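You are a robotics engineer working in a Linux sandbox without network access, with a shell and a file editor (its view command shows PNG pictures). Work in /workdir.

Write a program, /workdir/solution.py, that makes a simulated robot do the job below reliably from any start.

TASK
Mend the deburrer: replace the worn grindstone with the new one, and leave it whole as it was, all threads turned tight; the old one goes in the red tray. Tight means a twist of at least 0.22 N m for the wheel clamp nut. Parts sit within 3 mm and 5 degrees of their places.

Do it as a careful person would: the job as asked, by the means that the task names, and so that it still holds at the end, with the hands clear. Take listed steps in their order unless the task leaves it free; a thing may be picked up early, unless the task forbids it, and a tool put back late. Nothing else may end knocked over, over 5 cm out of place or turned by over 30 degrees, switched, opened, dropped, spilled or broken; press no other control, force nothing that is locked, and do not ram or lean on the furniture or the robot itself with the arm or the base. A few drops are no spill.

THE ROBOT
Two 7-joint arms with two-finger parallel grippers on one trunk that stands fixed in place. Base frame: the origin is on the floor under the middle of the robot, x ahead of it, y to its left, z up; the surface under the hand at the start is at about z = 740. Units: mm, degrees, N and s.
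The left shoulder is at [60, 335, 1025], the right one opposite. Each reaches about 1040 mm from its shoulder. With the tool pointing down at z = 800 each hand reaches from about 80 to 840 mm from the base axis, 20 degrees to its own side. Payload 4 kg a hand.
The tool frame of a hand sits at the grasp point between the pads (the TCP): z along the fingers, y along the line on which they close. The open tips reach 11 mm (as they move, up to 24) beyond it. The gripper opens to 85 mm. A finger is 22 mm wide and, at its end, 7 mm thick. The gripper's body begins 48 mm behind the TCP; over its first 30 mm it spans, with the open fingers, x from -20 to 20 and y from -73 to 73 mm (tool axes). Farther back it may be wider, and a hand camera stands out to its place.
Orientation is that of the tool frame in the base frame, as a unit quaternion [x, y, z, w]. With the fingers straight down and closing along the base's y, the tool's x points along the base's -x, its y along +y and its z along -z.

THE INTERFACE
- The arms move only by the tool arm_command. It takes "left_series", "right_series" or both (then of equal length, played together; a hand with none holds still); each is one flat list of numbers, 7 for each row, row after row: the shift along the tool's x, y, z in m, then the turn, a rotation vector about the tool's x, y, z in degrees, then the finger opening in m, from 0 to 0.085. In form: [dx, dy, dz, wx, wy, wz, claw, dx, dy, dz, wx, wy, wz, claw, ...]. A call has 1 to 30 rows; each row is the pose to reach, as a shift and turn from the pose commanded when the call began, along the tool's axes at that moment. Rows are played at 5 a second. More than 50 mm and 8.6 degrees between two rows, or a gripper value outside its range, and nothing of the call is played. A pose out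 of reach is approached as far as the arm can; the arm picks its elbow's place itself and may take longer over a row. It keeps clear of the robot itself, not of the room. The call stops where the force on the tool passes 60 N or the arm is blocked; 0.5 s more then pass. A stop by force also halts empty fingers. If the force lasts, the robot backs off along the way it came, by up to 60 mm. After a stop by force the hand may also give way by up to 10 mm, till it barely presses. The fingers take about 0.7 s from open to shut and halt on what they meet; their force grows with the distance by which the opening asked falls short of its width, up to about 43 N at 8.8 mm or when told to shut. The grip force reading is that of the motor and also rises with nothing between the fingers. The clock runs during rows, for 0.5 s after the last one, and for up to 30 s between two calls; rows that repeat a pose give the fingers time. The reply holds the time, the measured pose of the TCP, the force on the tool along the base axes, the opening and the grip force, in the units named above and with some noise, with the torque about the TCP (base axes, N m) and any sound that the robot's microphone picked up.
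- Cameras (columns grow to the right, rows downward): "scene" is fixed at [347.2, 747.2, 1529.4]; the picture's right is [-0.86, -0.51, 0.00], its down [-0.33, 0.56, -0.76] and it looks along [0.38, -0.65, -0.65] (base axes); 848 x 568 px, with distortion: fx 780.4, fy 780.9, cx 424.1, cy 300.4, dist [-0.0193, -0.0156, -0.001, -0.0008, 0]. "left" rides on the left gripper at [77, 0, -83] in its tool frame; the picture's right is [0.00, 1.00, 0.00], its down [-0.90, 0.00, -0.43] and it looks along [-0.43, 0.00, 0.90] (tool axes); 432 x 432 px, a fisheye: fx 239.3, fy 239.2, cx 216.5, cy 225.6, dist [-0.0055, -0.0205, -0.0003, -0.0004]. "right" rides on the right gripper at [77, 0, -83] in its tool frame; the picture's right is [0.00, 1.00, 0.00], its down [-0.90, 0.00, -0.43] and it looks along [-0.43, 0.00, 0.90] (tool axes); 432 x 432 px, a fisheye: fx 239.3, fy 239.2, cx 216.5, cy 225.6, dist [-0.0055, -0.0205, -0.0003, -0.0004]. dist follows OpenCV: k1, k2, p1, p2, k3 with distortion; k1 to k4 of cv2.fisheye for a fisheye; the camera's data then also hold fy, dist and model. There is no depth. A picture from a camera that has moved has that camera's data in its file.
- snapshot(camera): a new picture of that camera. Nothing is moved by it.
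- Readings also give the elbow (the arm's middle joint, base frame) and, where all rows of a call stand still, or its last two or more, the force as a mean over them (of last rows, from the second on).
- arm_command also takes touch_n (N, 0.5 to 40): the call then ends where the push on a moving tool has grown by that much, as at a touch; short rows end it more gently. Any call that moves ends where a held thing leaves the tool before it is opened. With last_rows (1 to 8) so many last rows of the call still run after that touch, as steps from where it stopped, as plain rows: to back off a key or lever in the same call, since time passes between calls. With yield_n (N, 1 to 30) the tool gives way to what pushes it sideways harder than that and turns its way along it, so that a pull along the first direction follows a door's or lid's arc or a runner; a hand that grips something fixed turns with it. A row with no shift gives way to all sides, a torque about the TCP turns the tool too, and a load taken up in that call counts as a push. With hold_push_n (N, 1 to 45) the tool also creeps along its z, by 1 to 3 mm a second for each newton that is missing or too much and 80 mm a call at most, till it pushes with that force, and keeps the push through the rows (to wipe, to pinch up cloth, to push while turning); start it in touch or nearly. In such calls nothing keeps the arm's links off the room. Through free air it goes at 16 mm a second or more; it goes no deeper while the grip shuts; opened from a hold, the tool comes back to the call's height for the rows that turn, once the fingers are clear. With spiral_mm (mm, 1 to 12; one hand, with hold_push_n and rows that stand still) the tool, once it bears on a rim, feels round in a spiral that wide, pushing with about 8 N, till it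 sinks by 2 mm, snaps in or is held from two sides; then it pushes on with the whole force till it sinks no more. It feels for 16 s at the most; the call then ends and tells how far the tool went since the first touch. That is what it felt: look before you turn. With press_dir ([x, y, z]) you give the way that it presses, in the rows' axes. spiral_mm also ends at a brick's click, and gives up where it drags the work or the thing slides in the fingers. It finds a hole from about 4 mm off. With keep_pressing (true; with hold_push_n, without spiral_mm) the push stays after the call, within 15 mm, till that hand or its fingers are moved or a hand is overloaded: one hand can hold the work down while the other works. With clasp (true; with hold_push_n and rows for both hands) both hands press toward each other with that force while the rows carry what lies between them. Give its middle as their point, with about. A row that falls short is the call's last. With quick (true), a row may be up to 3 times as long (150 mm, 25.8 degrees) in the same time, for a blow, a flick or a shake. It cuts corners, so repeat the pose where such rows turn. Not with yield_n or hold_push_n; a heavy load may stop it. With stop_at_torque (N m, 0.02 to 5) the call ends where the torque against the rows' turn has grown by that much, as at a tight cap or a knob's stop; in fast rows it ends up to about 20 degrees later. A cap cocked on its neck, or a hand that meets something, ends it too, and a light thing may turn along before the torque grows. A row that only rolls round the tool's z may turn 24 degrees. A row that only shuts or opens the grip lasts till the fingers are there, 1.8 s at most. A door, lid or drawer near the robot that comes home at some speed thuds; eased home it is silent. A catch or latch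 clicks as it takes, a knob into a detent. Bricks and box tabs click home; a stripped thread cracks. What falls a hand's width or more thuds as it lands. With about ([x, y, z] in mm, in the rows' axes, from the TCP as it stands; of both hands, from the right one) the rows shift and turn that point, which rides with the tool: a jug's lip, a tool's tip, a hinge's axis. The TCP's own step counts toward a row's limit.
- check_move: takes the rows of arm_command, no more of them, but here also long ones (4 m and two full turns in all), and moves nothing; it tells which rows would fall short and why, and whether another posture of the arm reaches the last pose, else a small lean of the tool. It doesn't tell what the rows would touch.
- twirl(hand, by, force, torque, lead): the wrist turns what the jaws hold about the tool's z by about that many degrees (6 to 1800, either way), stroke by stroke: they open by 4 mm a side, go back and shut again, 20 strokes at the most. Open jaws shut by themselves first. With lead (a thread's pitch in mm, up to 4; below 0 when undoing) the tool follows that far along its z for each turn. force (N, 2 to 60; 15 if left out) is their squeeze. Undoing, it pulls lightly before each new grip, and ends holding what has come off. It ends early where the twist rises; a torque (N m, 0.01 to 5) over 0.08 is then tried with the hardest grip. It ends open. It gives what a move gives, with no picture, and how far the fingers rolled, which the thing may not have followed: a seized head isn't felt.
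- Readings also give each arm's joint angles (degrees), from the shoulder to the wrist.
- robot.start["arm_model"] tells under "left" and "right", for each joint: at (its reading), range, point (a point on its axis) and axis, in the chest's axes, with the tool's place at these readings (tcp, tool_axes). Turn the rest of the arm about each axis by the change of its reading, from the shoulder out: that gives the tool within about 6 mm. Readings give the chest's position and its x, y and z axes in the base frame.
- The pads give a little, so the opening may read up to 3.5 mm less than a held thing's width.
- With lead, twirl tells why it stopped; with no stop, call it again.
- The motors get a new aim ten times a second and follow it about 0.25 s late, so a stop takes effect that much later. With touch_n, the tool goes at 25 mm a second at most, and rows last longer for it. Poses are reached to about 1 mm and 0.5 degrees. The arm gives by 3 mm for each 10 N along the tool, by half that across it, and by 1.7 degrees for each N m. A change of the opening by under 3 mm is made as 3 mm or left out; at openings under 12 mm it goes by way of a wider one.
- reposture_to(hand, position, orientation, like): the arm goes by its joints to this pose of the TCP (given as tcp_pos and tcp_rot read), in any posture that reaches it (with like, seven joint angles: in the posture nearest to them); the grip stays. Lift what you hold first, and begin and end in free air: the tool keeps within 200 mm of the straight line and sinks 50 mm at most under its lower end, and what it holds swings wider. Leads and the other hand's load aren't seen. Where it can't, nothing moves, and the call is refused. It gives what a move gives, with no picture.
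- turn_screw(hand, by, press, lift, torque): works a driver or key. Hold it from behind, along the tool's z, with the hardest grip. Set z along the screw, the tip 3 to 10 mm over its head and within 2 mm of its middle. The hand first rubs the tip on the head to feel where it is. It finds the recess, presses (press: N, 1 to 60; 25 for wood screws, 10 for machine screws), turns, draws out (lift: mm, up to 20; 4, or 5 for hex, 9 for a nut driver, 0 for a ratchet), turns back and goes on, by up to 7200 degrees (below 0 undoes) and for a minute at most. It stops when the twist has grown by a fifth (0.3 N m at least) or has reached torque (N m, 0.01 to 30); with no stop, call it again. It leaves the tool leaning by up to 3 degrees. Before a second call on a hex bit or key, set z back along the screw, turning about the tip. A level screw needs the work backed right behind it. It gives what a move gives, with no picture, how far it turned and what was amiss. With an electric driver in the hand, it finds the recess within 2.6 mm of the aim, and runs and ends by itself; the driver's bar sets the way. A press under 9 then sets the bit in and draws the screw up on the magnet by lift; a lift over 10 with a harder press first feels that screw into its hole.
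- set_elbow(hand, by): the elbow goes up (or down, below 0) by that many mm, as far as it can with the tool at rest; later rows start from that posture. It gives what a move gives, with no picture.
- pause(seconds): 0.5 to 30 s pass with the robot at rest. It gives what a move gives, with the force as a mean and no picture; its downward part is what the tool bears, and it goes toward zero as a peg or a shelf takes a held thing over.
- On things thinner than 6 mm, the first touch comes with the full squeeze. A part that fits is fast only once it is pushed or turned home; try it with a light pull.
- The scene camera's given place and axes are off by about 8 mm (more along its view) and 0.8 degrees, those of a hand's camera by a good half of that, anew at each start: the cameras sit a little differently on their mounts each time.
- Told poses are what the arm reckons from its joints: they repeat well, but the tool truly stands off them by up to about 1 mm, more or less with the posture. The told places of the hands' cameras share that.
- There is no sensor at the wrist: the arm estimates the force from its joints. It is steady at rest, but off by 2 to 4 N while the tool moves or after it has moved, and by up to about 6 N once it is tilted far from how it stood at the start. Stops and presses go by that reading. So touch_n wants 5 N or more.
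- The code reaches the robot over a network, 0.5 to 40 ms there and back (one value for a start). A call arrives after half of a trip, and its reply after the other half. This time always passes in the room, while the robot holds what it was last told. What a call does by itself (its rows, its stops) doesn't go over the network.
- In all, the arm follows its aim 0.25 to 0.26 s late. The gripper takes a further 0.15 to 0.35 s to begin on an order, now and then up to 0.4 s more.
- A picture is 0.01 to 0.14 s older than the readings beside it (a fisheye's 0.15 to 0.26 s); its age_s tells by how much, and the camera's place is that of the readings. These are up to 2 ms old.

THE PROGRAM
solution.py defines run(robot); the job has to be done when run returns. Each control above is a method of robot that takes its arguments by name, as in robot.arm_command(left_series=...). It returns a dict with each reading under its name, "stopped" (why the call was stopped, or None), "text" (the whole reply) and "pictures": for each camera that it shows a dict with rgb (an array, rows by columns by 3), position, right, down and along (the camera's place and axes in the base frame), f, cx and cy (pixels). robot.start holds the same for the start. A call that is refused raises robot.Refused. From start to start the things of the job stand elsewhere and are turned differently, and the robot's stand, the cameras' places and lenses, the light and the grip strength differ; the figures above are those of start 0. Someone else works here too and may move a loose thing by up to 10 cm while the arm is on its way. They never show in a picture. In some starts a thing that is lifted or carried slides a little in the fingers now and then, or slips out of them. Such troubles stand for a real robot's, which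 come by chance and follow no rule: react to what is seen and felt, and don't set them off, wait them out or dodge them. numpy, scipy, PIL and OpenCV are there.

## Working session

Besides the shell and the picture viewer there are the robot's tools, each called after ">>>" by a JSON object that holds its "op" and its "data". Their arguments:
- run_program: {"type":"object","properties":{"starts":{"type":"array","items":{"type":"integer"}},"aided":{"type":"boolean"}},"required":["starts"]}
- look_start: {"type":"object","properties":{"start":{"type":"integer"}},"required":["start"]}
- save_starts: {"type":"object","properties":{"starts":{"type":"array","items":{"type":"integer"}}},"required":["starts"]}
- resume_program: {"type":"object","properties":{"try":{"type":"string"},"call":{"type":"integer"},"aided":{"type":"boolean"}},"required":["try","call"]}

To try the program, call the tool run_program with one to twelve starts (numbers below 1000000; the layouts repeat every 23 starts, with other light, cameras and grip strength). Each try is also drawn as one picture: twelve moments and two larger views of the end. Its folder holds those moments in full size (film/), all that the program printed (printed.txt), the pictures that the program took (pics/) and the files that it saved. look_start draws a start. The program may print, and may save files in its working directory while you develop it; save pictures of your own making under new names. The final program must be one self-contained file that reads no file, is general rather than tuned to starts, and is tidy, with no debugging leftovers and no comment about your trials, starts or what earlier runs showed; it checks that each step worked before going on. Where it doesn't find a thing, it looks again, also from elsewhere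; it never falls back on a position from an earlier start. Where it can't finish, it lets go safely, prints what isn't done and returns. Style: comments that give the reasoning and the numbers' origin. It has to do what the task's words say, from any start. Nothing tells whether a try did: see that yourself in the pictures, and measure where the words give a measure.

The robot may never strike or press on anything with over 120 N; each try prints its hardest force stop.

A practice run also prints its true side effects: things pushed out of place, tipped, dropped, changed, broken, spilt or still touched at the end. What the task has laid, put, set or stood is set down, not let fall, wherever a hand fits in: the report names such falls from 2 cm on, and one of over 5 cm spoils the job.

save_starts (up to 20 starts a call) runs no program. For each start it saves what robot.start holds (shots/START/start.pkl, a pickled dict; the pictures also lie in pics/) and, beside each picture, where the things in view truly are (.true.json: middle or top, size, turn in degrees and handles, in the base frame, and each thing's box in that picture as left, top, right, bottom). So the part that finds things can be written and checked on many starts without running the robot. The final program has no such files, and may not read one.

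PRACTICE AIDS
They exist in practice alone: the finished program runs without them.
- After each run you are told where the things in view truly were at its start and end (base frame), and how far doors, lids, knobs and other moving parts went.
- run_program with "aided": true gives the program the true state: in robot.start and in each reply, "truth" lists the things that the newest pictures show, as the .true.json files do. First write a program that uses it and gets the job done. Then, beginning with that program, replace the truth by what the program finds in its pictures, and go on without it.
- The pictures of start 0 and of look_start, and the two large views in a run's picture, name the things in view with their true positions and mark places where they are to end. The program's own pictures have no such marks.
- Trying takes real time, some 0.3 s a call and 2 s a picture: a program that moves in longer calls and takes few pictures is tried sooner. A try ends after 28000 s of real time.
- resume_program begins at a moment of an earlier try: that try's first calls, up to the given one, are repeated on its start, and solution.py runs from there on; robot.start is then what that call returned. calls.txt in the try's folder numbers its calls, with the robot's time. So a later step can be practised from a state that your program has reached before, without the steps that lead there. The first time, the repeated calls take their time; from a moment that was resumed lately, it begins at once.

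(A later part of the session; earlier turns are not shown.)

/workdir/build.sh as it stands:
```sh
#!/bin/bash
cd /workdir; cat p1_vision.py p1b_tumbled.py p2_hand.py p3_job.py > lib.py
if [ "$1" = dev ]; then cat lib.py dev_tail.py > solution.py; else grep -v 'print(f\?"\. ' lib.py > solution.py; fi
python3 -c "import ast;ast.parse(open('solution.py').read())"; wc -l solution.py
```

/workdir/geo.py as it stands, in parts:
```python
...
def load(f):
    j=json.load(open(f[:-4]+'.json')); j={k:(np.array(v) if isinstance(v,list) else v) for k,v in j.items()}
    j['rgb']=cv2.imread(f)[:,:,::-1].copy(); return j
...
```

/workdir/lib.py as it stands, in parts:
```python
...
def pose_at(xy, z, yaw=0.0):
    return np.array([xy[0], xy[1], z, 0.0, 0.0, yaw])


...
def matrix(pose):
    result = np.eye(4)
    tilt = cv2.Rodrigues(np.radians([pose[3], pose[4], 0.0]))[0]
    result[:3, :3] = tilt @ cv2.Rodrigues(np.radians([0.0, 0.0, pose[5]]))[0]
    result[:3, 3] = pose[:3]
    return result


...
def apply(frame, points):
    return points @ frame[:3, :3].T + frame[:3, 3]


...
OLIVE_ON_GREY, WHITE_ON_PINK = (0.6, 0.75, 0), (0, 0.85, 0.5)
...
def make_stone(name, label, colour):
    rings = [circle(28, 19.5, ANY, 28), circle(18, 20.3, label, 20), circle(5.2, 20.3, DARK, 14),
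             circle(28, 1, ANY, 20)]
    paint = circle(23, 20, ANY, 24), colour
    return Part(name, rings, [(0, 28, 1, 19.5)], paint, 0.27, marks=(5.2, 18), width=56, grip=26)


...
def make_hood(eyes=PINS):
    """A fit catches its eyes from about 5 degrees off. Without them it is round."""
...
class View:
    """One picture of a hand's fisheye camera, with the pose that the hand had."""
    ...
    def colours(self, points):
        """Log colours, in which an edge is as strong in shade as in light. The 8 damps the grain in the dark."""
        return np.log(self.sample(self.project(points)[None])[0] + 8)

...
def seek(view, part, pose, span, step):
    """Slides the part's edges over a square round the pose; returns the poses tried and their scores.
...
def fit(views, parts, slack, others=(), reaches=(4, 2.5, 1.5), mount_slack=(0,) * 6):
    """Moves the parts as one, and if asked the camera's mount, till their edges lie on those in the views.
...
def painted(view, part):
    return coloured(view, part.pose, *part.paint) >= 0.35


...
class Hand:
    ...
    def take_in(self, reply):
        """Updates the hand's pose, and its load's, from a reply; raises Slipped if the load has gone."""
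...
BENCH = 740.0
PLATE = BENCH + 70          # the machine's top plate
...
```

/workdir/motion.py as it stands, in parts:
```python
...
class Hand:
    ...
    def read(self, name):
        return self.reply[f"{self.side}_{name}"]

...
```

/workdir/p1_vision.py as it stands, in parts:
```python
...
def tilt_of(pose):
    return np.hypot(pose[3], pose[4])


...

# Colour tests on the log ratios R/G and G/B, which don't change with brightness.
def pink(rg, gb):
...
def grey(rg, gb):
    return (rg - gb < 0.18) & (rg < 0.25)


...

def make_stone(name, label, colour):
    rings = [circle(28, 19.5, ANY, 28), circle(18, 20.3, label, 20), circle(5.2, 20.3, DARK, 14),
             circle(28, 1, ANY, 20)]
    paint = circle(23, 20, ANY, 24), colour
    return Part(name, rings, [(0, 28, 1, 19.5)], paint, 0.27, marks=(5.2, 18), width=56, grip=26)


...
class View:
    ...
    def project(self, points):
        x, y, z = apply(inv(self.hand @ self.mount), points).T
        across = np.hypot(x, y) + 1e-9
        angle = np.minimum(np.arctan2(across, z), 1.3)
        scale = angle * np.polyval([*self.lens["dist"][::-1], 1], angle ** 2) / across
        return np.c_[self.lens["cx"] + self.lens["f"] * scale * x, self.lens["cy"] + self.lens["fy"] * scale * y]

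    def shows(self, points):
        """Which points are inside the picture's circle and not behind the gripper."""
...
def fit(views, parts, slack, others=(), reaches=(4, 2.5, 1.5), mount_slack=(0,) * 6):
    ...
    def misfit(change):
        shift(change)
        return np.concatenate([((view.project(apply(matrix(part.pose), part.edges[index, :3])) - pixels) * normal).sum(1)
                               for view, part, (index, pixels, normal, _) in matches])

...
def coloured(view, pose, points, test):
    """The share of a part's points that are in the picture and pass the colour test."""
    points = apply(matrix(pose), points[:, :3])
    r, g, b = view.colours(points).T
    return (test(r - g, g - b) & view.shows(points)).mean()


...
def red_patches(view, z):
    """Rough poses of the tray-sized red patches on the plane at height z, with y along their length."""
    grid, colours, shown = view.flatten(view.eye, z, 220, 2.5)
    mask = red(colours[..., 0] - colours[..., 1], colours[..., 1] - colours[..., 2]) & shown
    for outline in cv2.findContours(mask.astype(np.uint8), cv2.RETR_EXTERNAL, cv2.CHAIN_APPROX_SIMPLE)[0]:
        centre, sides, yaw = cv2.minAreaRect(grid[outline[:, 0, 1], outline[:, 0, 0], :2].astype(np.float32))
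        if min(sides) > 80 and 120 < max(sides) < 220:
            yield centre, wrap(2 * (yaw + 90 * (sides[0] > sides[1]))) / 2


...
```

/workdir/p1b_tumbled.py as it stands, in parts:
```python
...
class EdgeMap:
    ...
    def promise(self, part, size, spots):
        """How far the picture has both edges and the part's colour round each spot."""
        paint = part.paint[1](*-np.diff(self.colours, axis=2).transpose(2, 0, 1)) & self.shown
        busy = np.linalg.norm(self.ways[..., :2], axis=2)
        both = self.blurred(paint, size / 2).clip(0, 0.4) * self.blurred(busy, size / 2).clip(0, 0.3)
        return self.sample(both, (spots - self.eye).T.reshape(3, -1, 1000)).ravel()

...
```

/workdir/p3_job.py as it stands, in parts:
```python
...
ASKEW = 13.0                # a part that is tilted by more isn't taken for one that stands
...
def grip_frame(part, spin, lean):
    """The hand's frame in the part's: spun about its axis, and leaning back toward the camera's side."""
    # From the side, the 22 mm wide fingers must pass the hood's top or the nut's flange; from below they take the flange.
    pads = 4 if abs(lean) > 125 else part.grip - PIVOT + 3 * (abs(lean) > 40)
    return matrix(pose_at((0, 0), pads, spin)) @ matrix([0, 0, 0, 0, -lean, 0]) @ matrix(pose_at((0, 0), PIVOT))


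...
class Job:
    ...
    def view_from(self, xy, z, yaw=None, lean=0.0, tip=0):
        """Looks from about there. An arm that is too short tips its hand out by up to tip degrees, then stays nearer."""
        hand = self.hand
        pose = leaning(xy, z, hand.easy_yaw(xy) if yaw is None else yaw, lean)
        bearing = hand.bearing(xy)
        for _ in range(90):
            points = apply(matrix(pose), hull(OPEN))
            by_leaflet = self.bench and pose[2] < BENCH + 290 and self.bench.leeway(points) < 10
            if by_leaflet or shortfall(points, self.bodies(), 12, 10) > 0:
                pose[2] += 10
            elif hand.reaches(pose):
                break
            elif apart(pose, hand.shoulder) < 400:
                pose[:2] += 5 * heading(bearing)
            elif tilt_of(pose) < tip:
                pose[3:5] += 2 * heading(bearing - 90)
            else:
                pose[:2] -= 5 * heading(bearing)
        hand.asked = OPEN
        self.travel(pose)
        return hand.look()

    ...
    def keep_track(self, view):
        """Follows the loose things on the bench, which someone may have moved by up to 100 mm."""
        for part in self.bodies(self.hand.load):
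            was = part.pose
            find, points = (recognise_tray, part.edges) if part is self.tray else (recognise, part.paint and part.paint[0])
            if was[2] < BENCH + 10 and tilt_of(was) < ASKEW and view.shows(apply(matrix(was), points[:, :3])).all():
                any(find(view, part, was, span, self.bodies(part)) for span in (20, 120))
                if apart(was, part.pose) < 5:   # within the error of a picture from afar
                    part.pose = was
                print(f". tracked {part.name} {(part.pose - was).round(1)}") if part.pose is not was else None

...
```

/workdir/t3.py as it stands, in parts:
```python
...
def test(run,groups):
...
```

View /tmp/a.png

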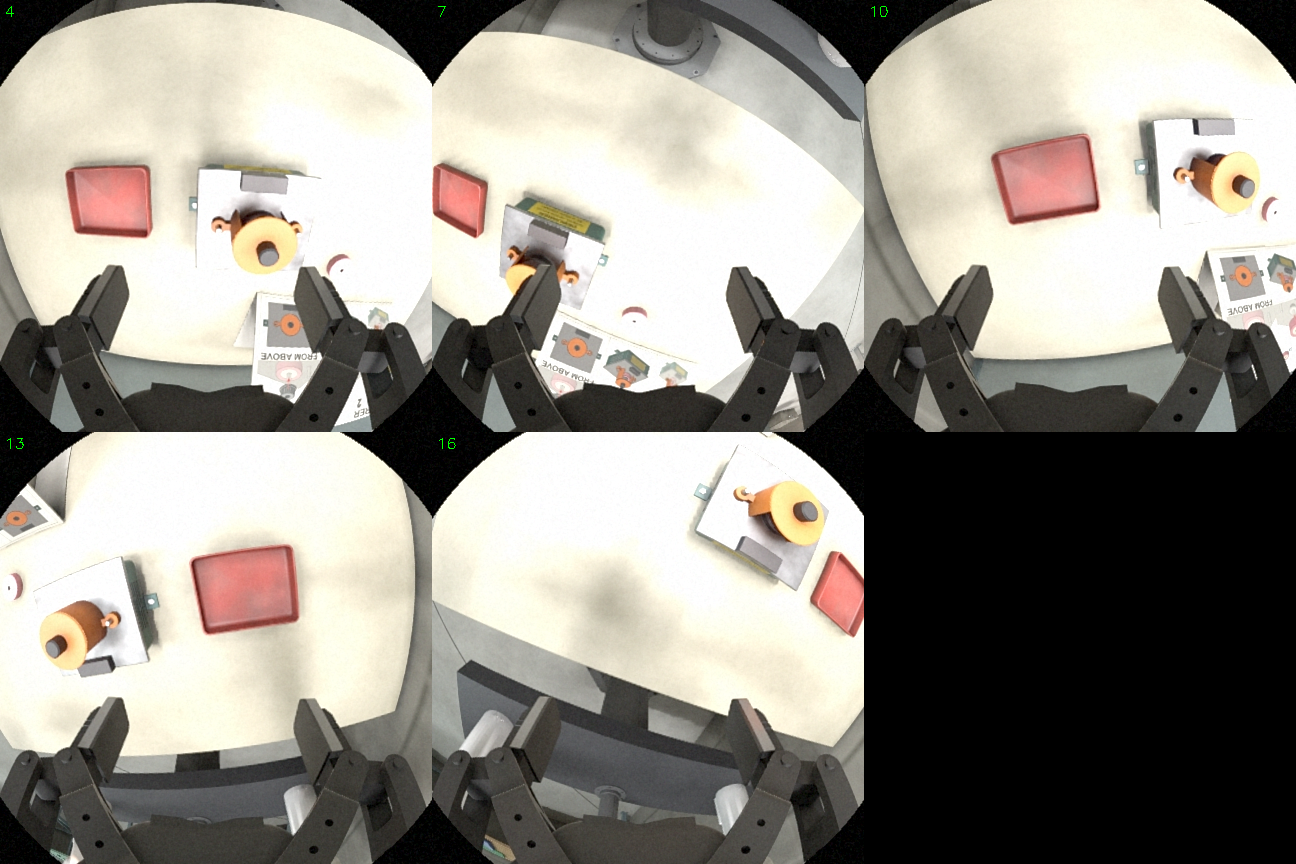

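```bash
cd /workdir && cat > t21.py <<'EOF'
import sys,pickle,numpy as np
from lib import *
import lib
np.set_printoptions(suppress=True,precision=2,linewidth=200)
run=sys.argv[1]
st,log=pickle.load(open(f'runs/{run}/log.pkl','rb'))
class R: start=st
hands={s:Hand(R,s) for s in('left','right')}
truth={t['name']:t for t in st['truth'] if 'centre' in t}
for n,name,kw,rep in log:
    if name=='snapshot':
        h=hands[kw['camera']]
        v=View(rep['pictures'][h.side],h.pose,h.opening,h.mount)
        top=make_hood(eyes=()); top.pose=pose_at(truth['wheel hood']['centre'],PLATE)
        poses,sc=seek(v,top,top.pose,20,1.5); top.pose=poses.reshape(-1,6)[sc.argmax()]
        pts=apply(matrix(top.pose),top.paint[0][:,:3])
        c=v.colours(pts); print(n,'score',sc.max(),'rgb',np.median(np.exp(c)-8,0),'rg,gb',np.median(-np.diff(c),0),painted(v,top),fit([v],[top],[3,3,8,0,0,0]))
        s=make_stone('new stone',WHITE_ON_PINK,pink); s.pose=pose_at(truth['grindstone']['centre'],BENCH)
        poses,sc=seek(v,s,s.pose,10,1.5); s.pose=poses.reshape(-1,6)[sc.argmax()]
        pts=apply(matrix(s.pose),s.paint[0][:,:3])
        c=v.colours(pts); print('   stone',sc.max(),'rgb',np.median(np.exp(c)-8,0),'rg,gb',np.median(-np.diff(c),0),painted(v,s),fit([v],[s],[3,3,0,0,0,0]))
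    else:
        for h in hands.values():
            if h.side+'_tcp_pos' in rep: h.take_in(rep)
EOF
python3 t21.py 025_start76
python3 - <<'EOF'
import glob,cv2,numpy as np
rows=[]
for d in sorted(glob.glob('/workdir/runs/*_start*'))+sorted(glob.glob('/workdir/shots/*')):
    s=d.split('start')[-1] if 'runs' in d else d.split('/')[-1]
    r=[]
    for c in('left','right','scene'):
        im=cv2.imread(d+f'/pics/000_{c}.png')
        if im is None: break
        h,w=im.shape[:2]; m=im[h//6:h//2,w//4:3*w//4]
        r+=[np.median(m.max(2)),(im.min(2)>=250).mean()*100,(im.max(2)>=253).mean()*100]
    if len(r)==9: rows.append((int(s),*np.round(r).astype(int)))
for r in sorted(set(rows),key=lambda r:-r[3]-r[6])[:14]: print(*r)
print('...')
for r in sorted(set(rows),key=lambda r:r[1]+r[4])[:8]: print(*r)
print(len(set(r[0] for r in rows)))
EOF
```

```text
4 score 0.47301057 rgb [254.03 237.62 152.55] rg,gb [0.07 0.41] False 0.8125
   stone 0.4220698 rgb [254.58 254.07 254.03] rg,gb [ 0. -0.] False 0.5172413793103449
7 score 0.5776266 rgb [77.87 71.25 62.19] rg,gb [0.11 0.15] False 0.7
   stone 0.33585593 rgb [254.53 253.86 254.08] rg,gb [ 0. -0.] False 0.5
10 score 0.42556643 rgb [254.09 245.66 162.86] rg,gb [0.03 0.38] False 0.734375
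   stone 0.324214 rgb [254.41 254.11 253.75] rg,gb [ 0. -0.] False 0.5205479452054794
13 score 0.34853032 rgb [254.32 231.69 157.53] rg,gb [0.08 0.36] False 0.734375
   stone 0.46972913 rgb [254.43 253.85 252.99] rg,gb [0. 0.] False 0.6666666666666666
16 score 0.5137209 rgb [254.1  239.44 139.97] rg,gb [0.06 0.48] False 0.75
   stone 0.0 rgb [0. 0. 0.] rg,gb [0. 0.] False 0.0
46 253 1 26 210 0 2 89 0 0
76 220 0 0 243 8 24 81 0 0
47 226 0 0 222 0 11 86 0 0
57 198 0 0 226 0 10 183 0 0
0 181 0 0 223 0 6 156 0 0
49 231 0 3 185 0 0 85 0 0
12 212 0 1 187 0 1 155 0 0
64 225 0 1 165 0 0 144 0 0
26 234 0 1 201 0 0 94 0 0
11 219 0 1 180 0 0 85 0 0
27 214 0 0 201 0 0 91 0 0
60 198 0 0 174 0 0 71 0 0
62 180 0 0 165 0 0 140 0 0
24 176 0 0 199 0 0 100 0 0
...
58 142 0 0 139 0 0 67 0 0
52 157 0 0 138 0 0 138 1 1
17 165 0 0 139 0 0 67 0 0
32 156 0 0 152 0 0 68 0 0
18 160 0 0 150 0 0 72 0 0
16 170 0 0 143 0 0 67 0 0
2 162 0 0 151 0 0 64 0 0
25 159 0 0 156 0 0 130 0 0
67[ WARN:0@0.089] global loadsave.cpp:275 findDecoder imread_('/workdir/runs/003_start0/pics/000_left.png'): can't open/read file: check file path/integrity
[ WARN:0@0.090] global loadsave.cpp:275 findDecoder imread_('/workdir/runs/004_start0/pics/000_left.png'): can't open/read file: check file path/integrity
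[ WARN:0@0.090] global loadsave.cpp:275 findDecoder imread_('/workdir/runs/005_start0/pics/000_left.png'): can't open/read file: check file path/integrity
[ WARN:0@1.106] global loadsave.cpp:275 findDecoder imread_('/workdir/runs/009_start24/pics/000_left.png'): can't open/read file: check file path/integrity
[ WARN:0@2.425] global loadsave.cpp:275 findDecoder imread_('/workdir/runs/014_start29/pics/000_left.png'): can't open/read file: check file path/integrity
[ WARN:0@2.425] global loadsave.cpp:275 findDecoder imread_('/workdir/runs/015_start33/pics/000_left.png'): can't open/read file: check file path/integrity
[ WARN:0@2.425] global loadsave.cpp:275 findDecoder imread_('/workdir/runs/016_start33/pics/000_left.png'): can't open/read file: check file path/integrity
[ WARN:0@2.425] global loadsave.cpp:275 findDecoder imread_('/workdir/runs/017_start29/pics/000_left.png'): can't open/read file: check file path/integrity
```

```bash
cd /workdir && python3 - <<'EOF'
import cv2,numpy as np
d='runs/025_start76/pics/'
s=cv2.imread(d+'000_scene.png'); l=cv2.imread(d+'000_left.png'); r=cv2.imread(d+'000_right.png')
out=np.zeros((864,848+432,3),np.uint8); out[:568,:848]=s; out[:432,848:]=l; out[432:,848:]=r
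cv2.imwrite('/tmp/b.png',out)
EOF
```

```text
(no output)
```

View /tmp/b.png

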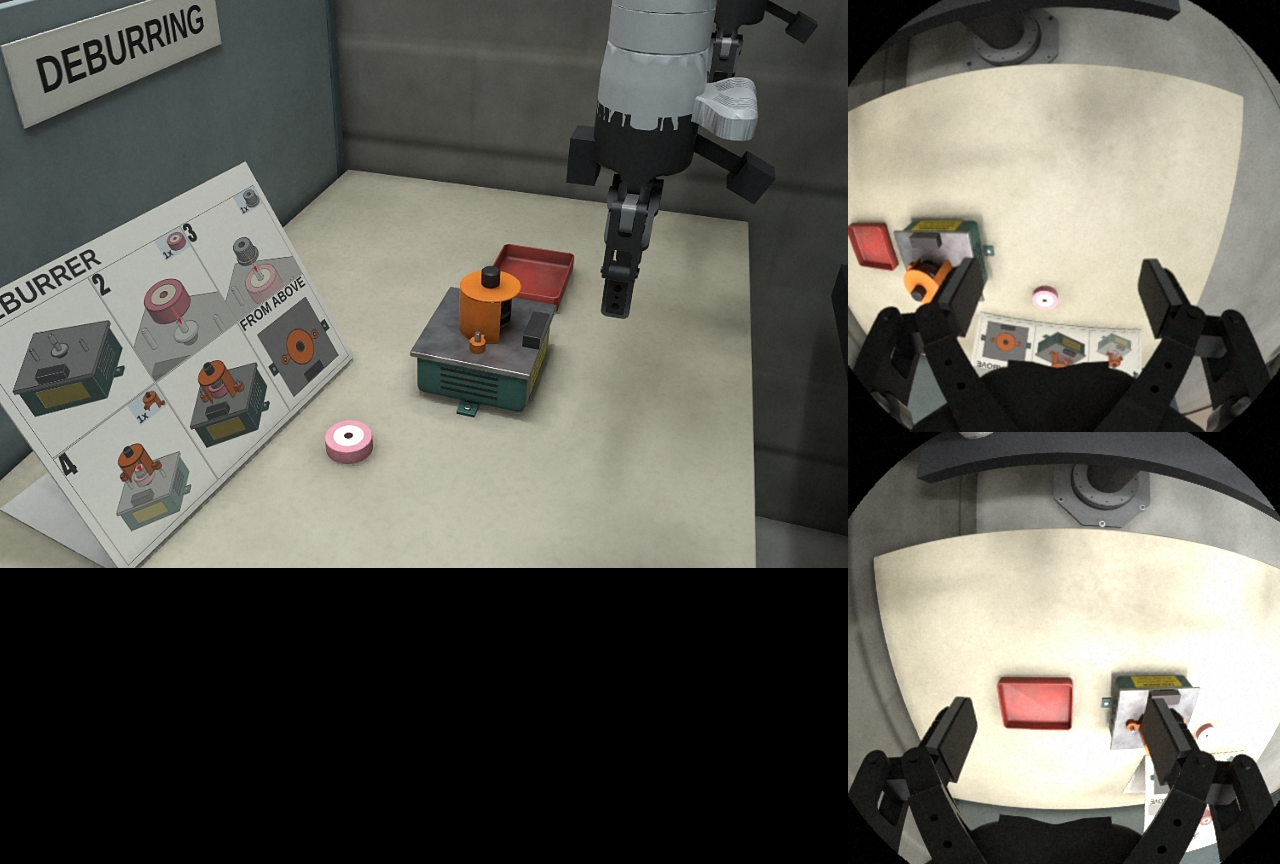

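>>> {"op": "save_starts", "data": {"starts": [230,231,232,233,234,235,236,237,238,239,240,241,242,243,244,245,246,247,248,249]}}

```text
shots/230: start.pkl, pics/000_scene.true.json, pics/000_right.true.json, pics/000_left.true.json
shots/231: start.pkl, pics/000_scene.true.json, pics/000_right.true.json, pics/000_left.true.json
shots/232: start.pkl, pics/000_scene.true.json, pics/000_right.true.json, pics/000_left.true.json
shots/233: start.pkl, pics/000_scene.true.json, pics/000_right.true.json, pics/000_left.true.json
shots/234: start.pkl, pics/000_scene.true.json, pics/000_right.true.json, pics/000_left.true.json
shots/235: start.pkl, pics/000_scene.true.json, pics/000_right.true.json, pics/000_left.true.json
shots/236: start.pkl, pics/000_scene.true.json, pics/000_right.true.json, pics/000_left.true.json
shots/237: start.pkl, pics/000_scene.true.json, pics/000_right.true.json, pics/000_left.true.json
shots/238: start.pkl, pics/000_scene.true.json, pics/000_right.true.json, pics/000_left.true.json
shots/239: start.pkl, pics/000_scene.true.json, pics/000_right.true.json, pics/000_left.true.json
shots/240: start.pkl, pics/000_scene.true.json, pics/000_right.true.json, pics/000_left.true.json
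shots/241: start.pkl, pics/000_scene.true.json, pics/000_right.true.json, pics/000_left.true.json
shots/242: start.pkl, pics/000_scene.true.json, pics/000_right.true.json, pics/000_left.true.json
shots/243: start.pkl, pics/000_scene.true.json, pics/000_right.true.json, pics/000_left.true.json
shots/244: start.pkl, pics/000_scene.true.json, pics/000_right.true.json, pics/000_left.true.json
shots/245: start.pkl, pics/000_scene.true.json, pics/000_right.true.json, pics/000_left.true.json
shots/246: start.pkl, pics/000_scene.true.json, pics/000_right.true.json, pics/000_left.true.json
shots/247: start.pkl, pics/000_scene.true.json, pics/000_right.true.json, pics/000_left.true.json
shots/248: start.pkl, pics/000_scene.true.json, pics/000_right.true.json, pics/000_left.true.json
shots/249: start.pkl, pics/000_scene.true.json, pics/000_right.true.json, pics/000_left.true.json
```

>>> {"op": "save_starts", "data": {"starts": [253,254,255,256,257,258,259,260,261,262,263,264,265,266,267,268,269,270,271,272]}}

```text
shots/253: start.pkl, pics/000_scene.true.json, pics/000_right.true.json, pics/000_left.true.json
shots/254: start.pkl, pics/000_scene.true.json, pics/000_right.true.json, pics/000_left.true.json
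shots/255: start.pkl, pics/000_scene.true.json, pics/000_right.true.json, pics/000_left.true.json
shots/256: start.pkl, pics/000_scene.true.json, pics/000_right.true.json, pics/000_left.true.json
shots/257: start.pkl, pics/000_scene.true.json, pics/000_right.true.json, pics/000_left.true.json
shots/258: start.pkl, pics/000_scene.true.json, pics/000_right.true.json, pics/000_left.true.json
shots/259: start.pkl, pics/000_scene.true.json, pics/000_right.true.json, pics/000_left.true.json
shots/260: start.pkl, pics/000_scene.true.json, pics/000_right.true.json, pics/000_left.true.json
shots/261: start.pkl, pics/000_scene.true.json, pics/000_right.true.json, pics/000_left.true.json
shots/262: start.pkl, pics/000_scene.true.json, pics/000_right.true.json, pics/000_left.true.json
shots/263: start.pkl, pics/000_scene.true.json, pics/000_right.true.json, pics/000_left.true.json
shots/264: start.pkl, pics/000_scene.true.json, pics/000_right.true.json, pics/000_left.true.json
shots/265: start.pkl, pics/000_scene.true.json, pics/000_right.true.json, pics/000_left.true.json
shots/266: start.pkl, pics/000_scene.true.json, pics/000_right.true.json, pics/000_left.true.json
shots/267: start.pkl, pics/000_scene.true.json, pics/000_right.true.json, pics/000_left.true.json
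shots/268: start.pkl, pics/000_scene.true.json, pics/000_right.true.json, pics/000_left.true.json
shots/269: start.pkl, pics/000_scene.true.json, pics/000_right.true.json, pics/000_left.true.json
shots/270: start.pkl, pics/000_scene.true.json, pics/000_right.true.json, pics/000_left.true.json
shots/271: start.pkl, pics/000_scene.true.json, pics/000_right.true.json, pics/000_left.true.json
shots/272: start.pkl, pics/000_scene.true.json, pics/000_right.true.json, pics/000_left.true.json
```

>>> {"op": "save_starts", "data": {"starts": [276,277,278,279,280,281,282,283,284,285,286,287,288,289,290,291,292,293,294,295]}}

```text
shots/276: start.pkl, pics/000_scene.true.json, pics/000_right.true.json, pics/000_left.true.json
shots/277: start.pkl, pics/000_scene.true.json, pics/000_right.true.json, pics/000_left.true.json
shots/278: start.pkl, pics/000_scene.true.json, pics/000_right.true.json, pics/000_left.true.json
shots/279: start.pkl, pics/000_scene.true.json, pics/000_right.true.json, pics/000_left.true.json
shots/280: start.pkl, pics/000_scene.true.json, pics/000_right.true.json, pics/000_left.true.json
shots/281: start.pkl, pics/000_scene.true.json, pics/000_right.true.json, pics/000_left.true.json
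shots/282: start.pkl, pics/000_scene.true.json, pics/000_right.true.json, pics/000_left.true.json
shots/283: start.pkl, pics/000_scene.true.json, pics/000_right.true.json, pics/000_left.true.json
shots/284: start.pkl, pics/000_scene.true.json, pics/000_right.true.json, pics/000_left.true.json
shots/285: start.pkl, pics/000_scene.true.json, pics/000_right.true.json, pics/000_left.true.json
shots/286: start.pkl, pics/000_scene.true.json, pics/000_right.true.json, pics/000_left.true.json
shots/287: start.pkl, pics/000_scene.true.json, pics/000_right.true.json, pics/000_left.true.json
shots/288: start.pkl, pics/000_scene.true.json, pics/000_right.true.json, pics/000_left.true.json
shots/289: start.pkl, pics/000_scene.true.json, pics/000_right.true.json, pics/000_left.true.json
shots/290: start.pkl, pics/000_scene.true.json, pics/000_right.true.json, pics/000_left.true.json
shots/291: start.pkl, pics/000_scene.true.json, pics/000_right.true.json, pics/000_left.true.json
shots/292: start.pkl, pics/000_scene.true.json, pics/000_right.true.json, pics/000_left.true.json
shots/293: start.pkl, pics/000_scene.true.json, pics/000_right.true.json, pics/000_left.true.json
shots/294: start.pkl, pics/000_scene.true.json, pics/000_right.true.json, pics/000_left.true.json
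shots/295: start.pkl, pics/000_scene.true.json, pics/000_right.true.json, pics/000_left.true.json
```

>>> {"op": "save_starts", "data": {"starts": [299,300,301,302,303,304,305,306,307,308,309,310,311,312,313,314,315,316,317,318]}}

```text
shots/299: start.pkl, pics/000_scene.true.json, pics/000_right.true.json, pics/000_left.true.json
shots/300: start.pkl, pics/000_scene.true.json, pics/000_right.true.json, pics/000_left.true.json
shots/301: start.pkl, pics/000_scene.true.json, pics/000_right.true.json, pics/000_left.true.json
shots/302: start.pkl, pics/000_scene.true.json, pics/000_right.true.json, pics/000_left.true.json
shots/303: start.pkl, pics/000_scene.true.json, pics/000_right.true.json, pics/000_left.true.json
shots/304: start.pkl, pics/000_scene.true.json, pics/000_right.true.json, pics/000_left.true.json
shots/305: start.pkl, pics/000_scene.true.json, pics/000_right.true.json, pics/000_left.true.json
shots/306: start.pkl, pics/000_scene.true.json, pics/000_right.true.json, pics/000_left.true.json
shots/307: start.pkl, pics/000_scene.true.json, pics/000_right.true.json, pics/000_left.true.json
shots/308: start.pkl, pics/000_scene.true.json, pics/000_right.true.json, pics/000_left.true.json
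shots/309: start.pkl, pics/000_scene.true.json, pics/000_right.true.json, pics/000_left.true.json
shots/310: start.pkl, pics/000_scene.true.json, pics/000_right.true.json, pics/000_left.true.json
shots/311: start.pkl, pics/000_scene.true.json, pics/000_right.true.json, pics/000_left.true.json
shots/312: start.pkl, pics/000_scene.true.json, pics/000_right.true.json, pics/000_left.true.json
shots/313: start.pkl, pics/000_scene.true.json, pics/000_right.true.json, pics/000_left.true.json
shots/314: start.pkl, pics/000_scene.true.json, pics/000_right.true.json, pics/000_left.true.json
shots/315: start.pkl, pics/000_scene.true.json, pics/000_right.true.json, pics/000_left.true.json
shots/316: start.pkl, pics/000_scene.true.json, pics/000_right.true.json, pics/000_left.true.json
shots/317: start.pkl, pics/000_scene.true.json, pics/000_right.true.json, pics/000_left.true.json
shots/318: start.pkl, pics/000_scene.true.json, pics/000_right.true.json, pics/000_left.true.json
```

>>> {"op": "save_starts", "data": {"starts": [322,323,324,325,326,327,328,329,330,331,332,333,334,335,336,337,338,339,340,341]}}

```text
shots/322: start.pkl, pics/000_scene.true.json, pics/000_right.true.json, pics/000_left.true.json
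shots/323: start.pkl, pics/000_scene.true.json, pics/000_right.true.json, pics/000_left.true.json
shots/324: start.pkl, pics/000_scene.true.json, pics/000_right.true.json, pics/000_left.true.json
shots/325: start.pkl, pics/000_scene.true.json, pics/000_right.true.json, pics/000_left.true.json
shots/326: start.pkl, pics/000_scene.true.json, pics/000_right.true.json, pics/000_left.true.json
shots/327: start.pkl, pics/000_scene.true.json, pics/000_right.true.json, pics/000_left.true.json
shots/328: start.pkl, pics/000_scene.true.json, pics/000_right.true.json, pics/000_left.true.json
shots/329: start.pkl, pics/000_scene.true.json, pics/000_right.true.json, pics/000_left.true.json
shots/330: start.pkl, pics/000_scene.true.json, pics/000_right.true.json, pics/000_left.true.json
shots/331: start.pkl, pics/000_scene.true.json, pics/000_right.true.json, pics/000_left.true.json
shots/332: start.pkl, pics/000_scene.true.json, pics/000_right.true.json, pics/000_left.true.json
shots/333: start.pkl, pics/000_scene.true.json, pics/000_right.true.json, pics/000_left.true.json
shots/334: start.pkl, pics/000_scene.true.json, pics/000_right.true.json, pics/000_left.true.json
shots/335: start.pkl, pics/000_scene.true.json, pics/000_right.true.json, pics/000_left.true.json
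shots/336: start.pkl, pics/000_scene.true.json, pics/000_right.true.json, pics/000_left.true.json
shots/337: start.pkl, pics/000_scene.true.json, pics/000_right.true.json, pics/000_left.true.json
shots/338: start.pkl, pics/000_scene.true.json, pics/000_right.true.json, pics/000_left.true.json
shots/339: start.pkl, pics/000_scene.true.json, pics/000_right.true.json, pics/000_left.true.json
shots/340: start.pkl, pics/000_scene.true.json, pics/000_right.true.json, pics/000_left.true.json
shots/341: start.pkl, pics/000_scene.true.json, pics/000_right.true.json, pics/000_left.true.json
```

```bash
cd /workdir && cat > expo.py <<'EOF'
import glob,cv2,numpy as np,os
rows={}
for d in sorted(glob.glob('runs/*_start*'))+sorted(glob.glob('shots/*')):
    s=int(d.split('start')[-1] if 'runs' in d else d.split('/')[-1])
    for c in('left','right'):
        f=d+f'/pics/000_{c}.png'
        if not os.path.exists(f): continue
        im=cv2.imread(f)[:,:,::-1].astype(float)
        m=im[100:180,150:280].reshape(-1,3)
        med=np.median(m,0)
        g=im[100:180,150:280,1]; grain=np.std(g-cv2.GaussianBlur(g,(0,0),1.5))
        lap=np.abs(cv2.Laplacian(cv2.GaussianBlur(im[...,1],(0,0),.7),cv2.CV_64F)); sharp=np.percentile(lap,99.5)/med[1]
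        rows[s,c]=dict(med=med,clip=(im.max(2)>=253).mean()*100,white=(im.min(2)>=250).mean()*100,rg=np.log(med[0]/med[1]),gb=np.log(med[1]/med[2]),grain=grain/med[1]*100,sharp=sharp)
print(len(rows)//2)
def show(t,key,n=8):
    print(t)
    for k in sorted(rows,key=lambda k:key(rows[k]))[:n]:
        r=rows[k]; print('  ',k,r['med'],' '.join(f"{a}={r[a]:.2f}" for a in r if a!='med'))
show('clip',lambda r:-r['clip'],16); show('dark',lambda r:r['med'].mean(),5); show('rg lo',lambda r:r['rg'],3); show('rg hi',lambda r:-r['rg'],3); show('gb lo',lambda r:r['gb'],3); show('gb hi',lambda r:-r['gb'],3); show('grain',lambda r:-r['grain'],3); show('soft',lambda r:r['sharp'],3)
EOF
python3 expo.py
```

```text
167
clip
   (313, 'left') [253. 244. 203.] clip=36.12 white=1.00 rg=0.04 gb=0.18 grain=0.37 sharp=0.24
   (331, 'left') [253. 253. 216.] clip=28.45 white=0.18 rg=0.00 gb=0.16 grain=0.58 sharp=0.23
   (269, 'left') [246. 253. 236.] clip=27.38 white=9.91 rg=-0.03 gb=0.07 grain=0.54 sharp=0.29
   (46, 'left') [254. 248. 215.] clip=26.12 white=0.53 rg=0.02 gb=0.14 grain=1.34 sharp=0.13
   (76, 'right') [238. 229. 203.] clip=23.99 white=8.01 rg=0.04 gb=0.12 grain=0.95 sharp=0.21
   (259, 'left') [250. 231. 198.] clip=21.80 white=0.56 rg=0.08 gb=0.15 grain=1.60 sharp=0.20
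   (264, 'left') [249.5 233.  201. ] clip=21.24 white=0.09 rg=0.07 gb=0.15 grain=1.71 sharp=0.13
   (332, 'left') [242. 225. 188.] clip=20.41 white=0.10 rg=0.07 gb=0.18 grain=1.83 sharp=0.20
   (247, 'left') [239. 251. 235.] clip=18.50 white=4.21 rg=-0.05 gb=0.07 grain=0.46 sharp=0.22
   (231, 'left') [228. 215. 183.] clip=16.74 white=0.48 rg=0.06 gb=0.16 grain=0.92 sharp=0.19
   (283, 'left') [240. 229. 195.] clip=14.92 white=0.06 rg=0.05 gb=0.16 grain=0.53 sharp=0.23
   (288, 'left') [235.5 228.  200. ] clip=14.70 white=0.79 rg=0.03 gb=0.13 grain=0.95 sharp=0.16
   (47, 'right') [217. 207. 177.] clip=10.89 white=0.05 rg=0.05 gb=0.16 grain=1.67 sharp=0.18
   (57, 'right') [216. 204. 176.] clip=10.27 white=0.05 rg=0.06 gb=0.15 grain=0.73 sharp=0.16
   (310, 'left') [222. 216. 183.] clip=10.08 white=0.28 rg=0.03 gb=0.17 grain=1.71 sharp=0.16
   (332, 'right') [221.5 206.  170. ] clip=8.92 white=0.04 rg=0.07 gb=0.19 grain=0.87 sharp=0.19
dark
   (241, 'right') [113. 110.  93.] clip=0.00 white=0.00 rg=0.03 gb=0.17 grain=2.89 sharp=0.25
   (326, 'right') [119. 123. 109.] clip=0.00 white=0.00 rg=-0.03 gb=0.12 grain=2.10 sharp=0.22
   (10, 'right') [129. 130. 107.] clip=0.00 white=0.00 rg=-0.01 gb=0.19 grain=0.91 sharp=0.25
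   (324, 'right') [134. 130. 106.] clip=0.00 white=0.00 rg=0.03 gb=0.20 grain=2.93 sharp=0.20
   (52, 'right') [133. 128. 110.] clip=0.00 white=0.00 rg=0.04 gb=0.15 grain=2.64 sharp=0.20
rg lo
   (230, 'right') [167. 178. 165.] clip=0.00 white=0.00 rg=-0.06 gb=0.08 grain=0.79 sharp=0.16
   (299, 'right') [176. 185. 170.] clip=0.06 white=0.03 rg=-0.05 gb=0.08 grain=2.33 sharp=0.27
   (247, 'left') [239. 251. 235.] clip=18.50 white=4.21 rg=-0.05 gb=0.07 grain=0.46 sharp=0.22
rg hi
   (14, 'right') [195. 164. 127.] clip=0.36 white=0.00 rg=0.17 gb=0.26 grain=0.64 sharp=0.22
   (278, 'right') [173. 147. 114.] clip=0.25 white=0.00 rg=0.16 gb=0.25 grain=1.16 sharp=0.21
   (31, 'left') [181. 160. 133.] clip=0.00 white=0.00 rg=0.12 gb=0.18 grain=1.05 sharp=0.29
gb lo
   (24, 'left') [173. 176. 165.] clip=0.00 white=0.00 rg=-0.02 gb=0.06 grain=1.64 sharp=0.15
   (247, 'left') [239. 251. 235.] clip=18.50 white=4.21 rg=-0.05 gb=0.07 grain=0.46 sharp=0.22
   (269, 'left') [246. 253. 236.] clip=27.38 white=9.91 rg=-0.03 gb=0.07 grain=0.54 sharp=0.29
gb hi
   (300, 'right') [160. 145. 111.] clip=0.04 white=0.00 rg=0.10 gb=0.27 grain=1.96 sharp=0.23
   (14, 'right') [195. 164. 127.] clip=0.36 white=0.00 rg=0.17 gb=0.26 grain=0.64 sharp=0.22
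   (278, 'right') [173. 147. 114.] clip=0.25 white=0.00 rg=0.16 gb=0.25 grain=1.16 sharp=0.21
grain
   (6, 'left') [166. 161. 147.] clip=0.00 white=0.00 rg=0.03 gb=0.09 grain=3.34 sharp=0.30
   (283, 'right') [189. 185. 159.] clip=1.29 white=0.06 rg=0.02 gb=0.15 grain=3.30 sharp=0.28
   (281, 'right') [157. 150. 135.] clip=0.04 white=0.01 rg=0.05 gb=0.11 grain=3.11 sharp=0.30
soft
   (318, 'left') [182. 176. 154.] clip=0.00 white=0.00 rg=0.03 gb=0.13 grain=0.63 sharp=0.10
   (13, 'left') [208. 208. 183.] clip=0.38 white=0.10 rg=0.00 gb=0.13 grain=0.63 sharp=0.11
   (335, 'right') [163. 158. 136.] clip=0.00 white=0.00 rg=0.03 gb=0.15 grain=0.50 sharp=0.11
```

```bash
cd /workdir && grep -n "paint\[1\]\|test(\|red(" p1_vision.py p1b_tumbled.py p3_job.py; python3 - <<'EOF'
import re
p='/workdir/p1_vision.py'; s=open(p).read()
a=s.index("# Colour tests on the log ratios"); b=s.index("def make_stone")
s=s[:a]+'''def ratios(colours):
    """From log colours: R/G and G/B, which don't change with brightness, and whether the red is burnt out.

    In bright light red is the first to clip. R/G tells nothing then, and the colour tests go by G/B alone."""
    r, g, b = np.moveaxis(colours, -1, 0)
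    return r - g, g - b, r > np.log(250 + 8)


def pink(rg, gb, burnt):
    return (rg - gb > 0.15) & (gb < 0.2) | burnt & (gb < 0.03)


def grey(rg, gb, burnt):
    return (rg - gb < 0.18) & (rg < 0.25) | burnt & (abs(gb) < 0.2) & (rg < 0.1)


def orange(rg, gb, burnt):
    return ((rg > 0.2) & (rg + gb > 0.55) | burnt) & (gb > 0.25)


def red(rg, gb, burnt):
    return (rg > 0.3 - 0.15 * burnt) & (rg - gb > 0.25 - 0.15 * burnt)


'''+s[b:]
s=s.replace('''    r, g, b = view.colours(points).T
    return (test(r - g, g - b) & view.shows(points)).mean()''','''    return (test(*ratios(view.colours(points))) & view.shows(points)).mean()''')
s=s.replace("mask = red(colours[..., 0] - colours[..., 1], colours[..., 1] - colours[..., 2]) & shown","mask = red(*ratios(colours)) & shown")
s=s.replace('''    return (rg - gb < 0.18) & (rg < 0.25) | burnt & (abs(gb) < 0.2) & (rg < 0.1)''','''    return (rg - gb < 0.18) & (rg < 0.25)''')
s=s.replace('''        return np.concatenate([((view.project(apply(matrix(part.pose), part.edges[index, :3])) - pixels) * normal).sum(1)
                               for view, part, (index, pixels, normal, _) in matches])''','''        return np.vstack([(view.project(apply(matrix(part.pose), part.edges[index, :3])) - pixels) * normal
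                          for view, part, (index, pixels, normal, _) in matches]).sum(1)''')
open(p,'w').write(s)
p='/workdir/p1b_tumbled.py'; s=open(p).read()
s=s.replace("part.paint[1](*-np.diff(self.colours, axis=2).transpose(2, 0, 1)) & self.shown","part.paint[1](*ratios(self.colours)) & self.shown")
open(p,'w').write(s)
p='/workdir/p3_job.py'; s=open(p).read()
s=s.replace('''    # From the side, the 22 mm wide fingers must pass the hood's top or the nut's flange; from below they take the flange.''','''    # From the side, the 22 mm wide fingers must pass the hood's top or the nut's flange.
    # From below they take the flange.''')
s=s.replace('''        """Looks from about there. An arm that is too short tips its hand out by up to tip degrees, then stays nearer."""''','''        """Looks from about there. An arm that is too short tips its hand out, by tip at most, then stays nearer."""''')
s=s.replace('''            was = part.pose
            find, points = (recognise_tray, part.edges) if part is self.tray else (recognise, part.paint and part.paint[0])
            if was[2] < BENCH + 10 and tilt_of(was) < ASKEW and view.shows(apply(matrix(was), points[:, :3])).all():
''','''            was = part.pose
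            if was[2] > BENCH + 10 or tilt_of(was) > ASKEW:
                continue
            find, points = (recognise_tray, part.edges) if part is self.tray else (recognise, part.paint[0])
            if view.shows(apply(matrix(was), points[:, :3])).all():
''')
open(p,'w').write(s)
EOF
./build.sh dev; python3 t21.py 025_start76
```

```text
p1_vision.py:148:def red(rg, gb):
p1_vision.py:345:def coloured(view, pose, points, test):
p1_vision.py:349:    return (test(r - g, g - b) & view.shows(points)).mean()
p1_vision.py:353:    return coloured(view, part.pose, *part.paint) >= 0.35
p1_vision.py:358:    return coloured(view, hood.pose, np.vstack([circle(7, 14.4, ANY, 12, y) for y in PINS]), orange) > 0.6
p1_vision.py:367:    if (coloured(view, hood.pose, wall, orange) > 0.4) != (side > 0):
p1_vision.py:400:    mask = red(colours[..., 0] - colours[..., 1], colours[..., 1] - colours[..., 2]) & shown
p1b_tumbled.py:63:    def blurred(self, layers, by):
p1b_tumbled.py:73:        paint = part.paint[1](*-np.diff(self.colours, axis=2).transpose(2, 0, 1)) & self.shown
p1b_tumbled.py:75:        both = self.blurred(paint, size / 2).clip(0, 0.4) * self.blurred(busy, size / 2).clip(0, 0.3)
p1b_tumbled.py:86:        cosine, sine, shown = self.sample(self.blurred(self.ways, blur), rays).transpose(2, 0, 1)
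1592 solution.py
4 score 0.47301057 rgb [254.03 237.62 152.55] rg,gb [0.07 0.41] True 0.8125
   stone 0.4220698 rgb [254.58 254.07 254.03] rg,gb [ 0. -0.] True 0.5172413793103449
7 score 0.5776266 rgb [77.87 71.25 62.19] rg,gb [0.11 0.15] True 0.7
   stone 0.33585593 rgb [254.53 253.86 254.08] rg,gb [ 0. -0.] True 0.5
10 score 0.42556643 rgb [254.09 245.66 162.86] rg,gb [0.03 0.38] True 0.734375
   stone 0.324214 rgb [254.41 254.11 253.75] rg,gb [ 0. -0.] True 0.5205479452054794
13 score 0.34853032 rgb [254.32 231.69 157.53] rg,gb [0.08 0.36] True 0.734375
   stone 0.46972913 rgb [254.43 253.85 252.99] rg,gb [0. 0.] True 0.6666666666666666
16 score 0.5137209 rgb [254.1  239.44 139.97] rg,gb [0.06 0.48] True 0.75
   stone 0.0 rgb [0. 0. 0.] rg,gb [0. 0.] False 0.0
```

>>> {"op": "run_program", "data": {"starts": [76,313,331,269,259,332,247,241], "aided": true}}

```text
start 76: the program ran to its end; ended at 687 s after 396 calls; force stops 0; side effects: none; picture: runs/031_start76/film.png
truly, at the start (base frame, mm): grindstone middle [770.0, 212.0, 750.0], turned -175.0 degrees; wheel hood middle [655.0, 10.0, 853.0], turned -90.0 degrees; wheel clamp nut middle [655.0, 10.0, 854.0], turned -90.0 degrees; worn grindstone middle [655.0, 10.0, 834.0], turned -90.0 degrees; red tray top [650.0, -230.0, 744.0], turned -90.0 degrees; red tray middle [650.0, -230.0, 755.0], turned -90.0 degrees
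truly, at the end (base frame, mm): grindstone middle [655.0, 9.0, 834.0], turned -171.0 degrees; wheel hood middle [656.0, 10.0, 853.0], turned -90.0 degrees; worn grindstone middle [650.0, -232.0, 754.0], turned -75.0 degrees; red tray top [650.0, -230.0, 744.0], turned -90.0 degrees; red tray middle [650.0, -230.0, 755.0], turned -90.0 degrees
204 The new stone slipped; looking for it.
396 The deburrer has its new stone and is whole again; the worn stone lies in the tray.

start 313: the program ran to its end; ended at 645 s after 366 calls; force stops 0; side effects: none; picture: runs/031_start313/film.png
truly, at the start (base frame, mm): grindstone middle [586.0, 195.0, 750.0], turned -173.0 degrees; wheel hood middle [555.0, 10.0, 853.0], turned -90.0 degrees; wheel clamp nut middle [555.0, 10.0, 854.0], turned -90.0 degrees; worn grindstone middle [555.0, 10.0, 834.0], turned -90.0 degrees; red tray top [550.0, -230.0, 744.0], turned -90.0 degrees; red tray middle [550.0, -230.0, 755.0], turned -90.0 degrees
truly, at the end (base frame, mm): grindstone middle [555.0, 10.0, 834.0], turned -143.0 degrees; wheel hood middle [555.0, 10.0, 853.0], turned -90.0 degrees; wheel clamp nut middle [555.0, 10.0, 854.0], turned -95.0 degrees; worn grindstone middle [550.0, -230.0, 754.0], turned -75.0 degrees; red tray top [550.0, -230.0, 744.0], turned -90.0 degrees; red tray middle [550.0, -230.0, 755.0], turned -90.0 degrees; deburrer leaflet middle [790.0, 330.0, 873.0], turned -87.0 degrees
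366 The deburrer has its new stone and is whole again; the worn stone lies in the tray.

start 331: the program ran to its end; ended at 834 s after 461 calls; force stops 0; side effects: none; picture: runs/031_start331/film.png
truly, at the start (base frame, mm): grindstone middle [751.0, 137.0, 750.0], turned 33.0 degrees; wheel hood middle [655.0, -40.0, 853.0], turned -90.0 degrees; wheel clamp nut middle [655.0, -40.0, 854.0], turned -90.0 degrees; worn grindstone middle [655.0, -40.0, 834.0], turned -90.0 degrees; red tray top [650.0, -280.0, 744.0], turned -90.0 degrees
truly, at the end (base frame, mm): grindstone middle [655.0, -40.0, 834.0], turned 48.0 degrees; wheel hood middle [656.0, -40.0, 853.0], turned -90.0 degrees; wheel clamp nut middle [655.0, -40.0, 854.0], turned 39.0 degrees; worn grindstone middle [650.0, -280.0, 754.0], turned -75.0 degrees; red tray top [650.0, -280.0, 744.0], turned -90.0 degrees; red tray middle [650.0, -280.0, 755.0], turned -90.0 degrees
239 The nut slipped; looking for it.
461 The deburrer has its new stone and is whole again; the worn stone lies in the tray.

start 269: the program ran to its end; ended at 694 s after 386 calls; force stops 0; side effects: none; picture: runs/031_start269/film.png
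truly, at the start (base frame, mm): grindstone middle [674.0, 83.0, 750.0], turned 21.0 degrees; wheel hood middle [555.0, -40.0, 853.0], turned -90.0 degrees; wheel clamp nut middle [555.0, -40.0, 854.0], turned -90.0 degrees; worn grindstone middle [555.0, -40.0, 834.0], turned -90.0 degrees; red tray top [550.0, -280.0, 744.0], turned -90.0 degrees; red tray middle [550.0, -280.0, 755.0], turned -90.0 degrees
truly, at the end (base frame, mm): grindstone middle [554.0, -40.0, 834.0], turned 66.0 degrees; wheel hood middle [556.0, -40.0, 853.0], turned -90.0 degrees; wheel clamp nut middle [555.0, -40.0, 854.0], turned 164.0 degrees; worn grindstone middle [550.0, -280.0, 754.0], turned -75.0 degrees; red tray top [550.0, -280.0, 744.0], turned -90.0 degrees; red tray middle [550.0, -280.0, 755.0], turned -90.0 degrees
202 The new stone slipped; looking for it.
386 The deburrer has its new stone and is whole again; the worn stone lies in the tray.

start 259: the program ran to its end; ended at 606 s after 360 calls; force stops 0; side effects: none; picture: runs/031_start259/film.png
truly, at the start (base frame, mm): grindstone middle [478.0, 274.0, 750.0], turned -11.0 degrees; wheel hood middle [555.0, 10.0, 853.0], turned -90.0 degrees; wheel clamp nut middle [555.0, 10.0, 854.0], turned -90.0 degrees; worn grindstone middle [555.0, 10.0, 834.0], turned -90.0 degrees; red tray top [550.0, -230.0, 744.0], turned -90.0 degrees; red tray middle [550.0, -230.0, 755.0], turned -90.0 degrees
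truly, at the end (base frame, mm): grindstone middle [555.0, 10.0, 834.0], turned -1.0 degrees; wheel hood middle [555.0, 10.0, 853.0], turned -90.0 degrees; wheel clamp nut middle [555.0, 10.0, 854.0], turned -94.0 degrees; worn grindstone middle [551.0, -230.0, 754.0], turned -75.0 degrees; red tray top [550.0, -230.0, 744.0], turned -90.0 degrees; red tray middle [550.0, -230.0, 755.0], turned -90.0 degrees; deburrer leaflet middle [788.0, 285.0, 873.0], turned -103.0 degrees
360 The deburrer has its new stone and is whole again; the worn stone lies in the tray.

start 332: the program ran to its end; ended at 645 s after 380 calls; force stops 0; side effects: none; picture: runs/031_start332/film.png
truly, at the start (base frame, mm): grindstone middle [596.0, 270.0, 750.0], turned -12.0 degrees; wheel hood middle [655.0, 10.0, 853.0], turned -90.0 degrees; worn grindstone middle [655.0, 10.0, 834.0], turned -90.0 degrees; red tray top [650.0, -230.0, 744.0], turned -90.0 degrees
truly, at the end (base frame, mm): grindstone middle [655.0, 9.0, 834.0], turned 13.0 degrees; wheel hood middle [656.0, 10.0, 853.0], turned -90.0 degrees; worn grindstone middle [649.0, -230.0, 754.0], turned -75.0 degrees; red tray top [650.0, -230.0, 744.0], turned -90.0 degrees; red tray middle [650.0, -230.0, 755.0], turned -90.0 degrees
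61 The hood slipped; looking for it.
380 The deburrer has its new stone and is whole again; the worn stone lies in the tray.

start 247: the program ran to its end; ended at 625 s after 354 calls; force stops 0; side effects: none; picture: runs/031_start247/film.png
truly, at the start (base frame, mm): grindstone middle [669.0, 114.0, 750.0], turned -2.0 degrees; wheel hood middle [605.0, -40.0, 853.0], turned -90.0 degrees; wheel clamp nut middle [605.0, -40.0, 854.0], turned -90.0 degrees; worn grindstone middle [605.0, -40.0, 834.0], turned -90.0 degrees; red tray top [600.0, -280.0, 744.0], turned -90.0 degrees; red tray middle [600.0, -280.0, 755.0], turned -90.0 degrees
truly, at the end (base frame, mm): grindstone middle [605.0, -40.0, 834.0], turned 1.0 degrees; wheel hood middle [605.0, -41.0, 853.0], turned -90.0 degrees; wheel clamp nut middle [605.0, -40.0, 854.0], turned 162.0 degrees; worn grindstone middle [600.0, -280.0, 754.0], turned -75.0 degrees; red tray top [600.0, -280.0, 744.0], turned -90.0 degrees; red tray middle [600.0, -280.0, 755.0], turned -90.0 degrees
354 The deburrer has its new stone and is whole again; the worn stone lies in the tray.

start 241: the program ran to its end; ended at 638 s after 361 calls; force stops 0; side effects: none; picture: runs/031_start241/film.png
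truly, at the start (base frame, mm): grindstone middle [599.0, 287.0, 750.0], turned 16.0 degrees; wheel hood middle [655.0, 60.0, 853.0], turned -90.0 degrees; wheel clamp nut middle [655.0, 60.0, 854.0], turned -90.0 degrees; worn grindstone middle [655.0, 60.0, 834.0], turned -90.0 degrees; red tray top [650.0, -180.0, 744.0], turned -90.0 degrees
truly, at the end (base frame, mm): grindstone middle [655.0, 60.0, 834.0], turned 46.0 degrees; wheel hood middle [656.0, 60.0, 853.0], turned -90.0 degrees; wheel clamp nut middle [655.0, 60.0, 854.0], turned 178.0 degrees; worn grindstone middle [651.0, -180.0, 754.0], turned -90.0 degrees; red tray top [650.0, -180.0, 744.0], turned -90.0 degrees; red tray middle [650.0, -180.0, 755.0], turned -90.0 degrees
361 The deburrer has its new stone and is whole again; the worn stone lies in the tray.
```

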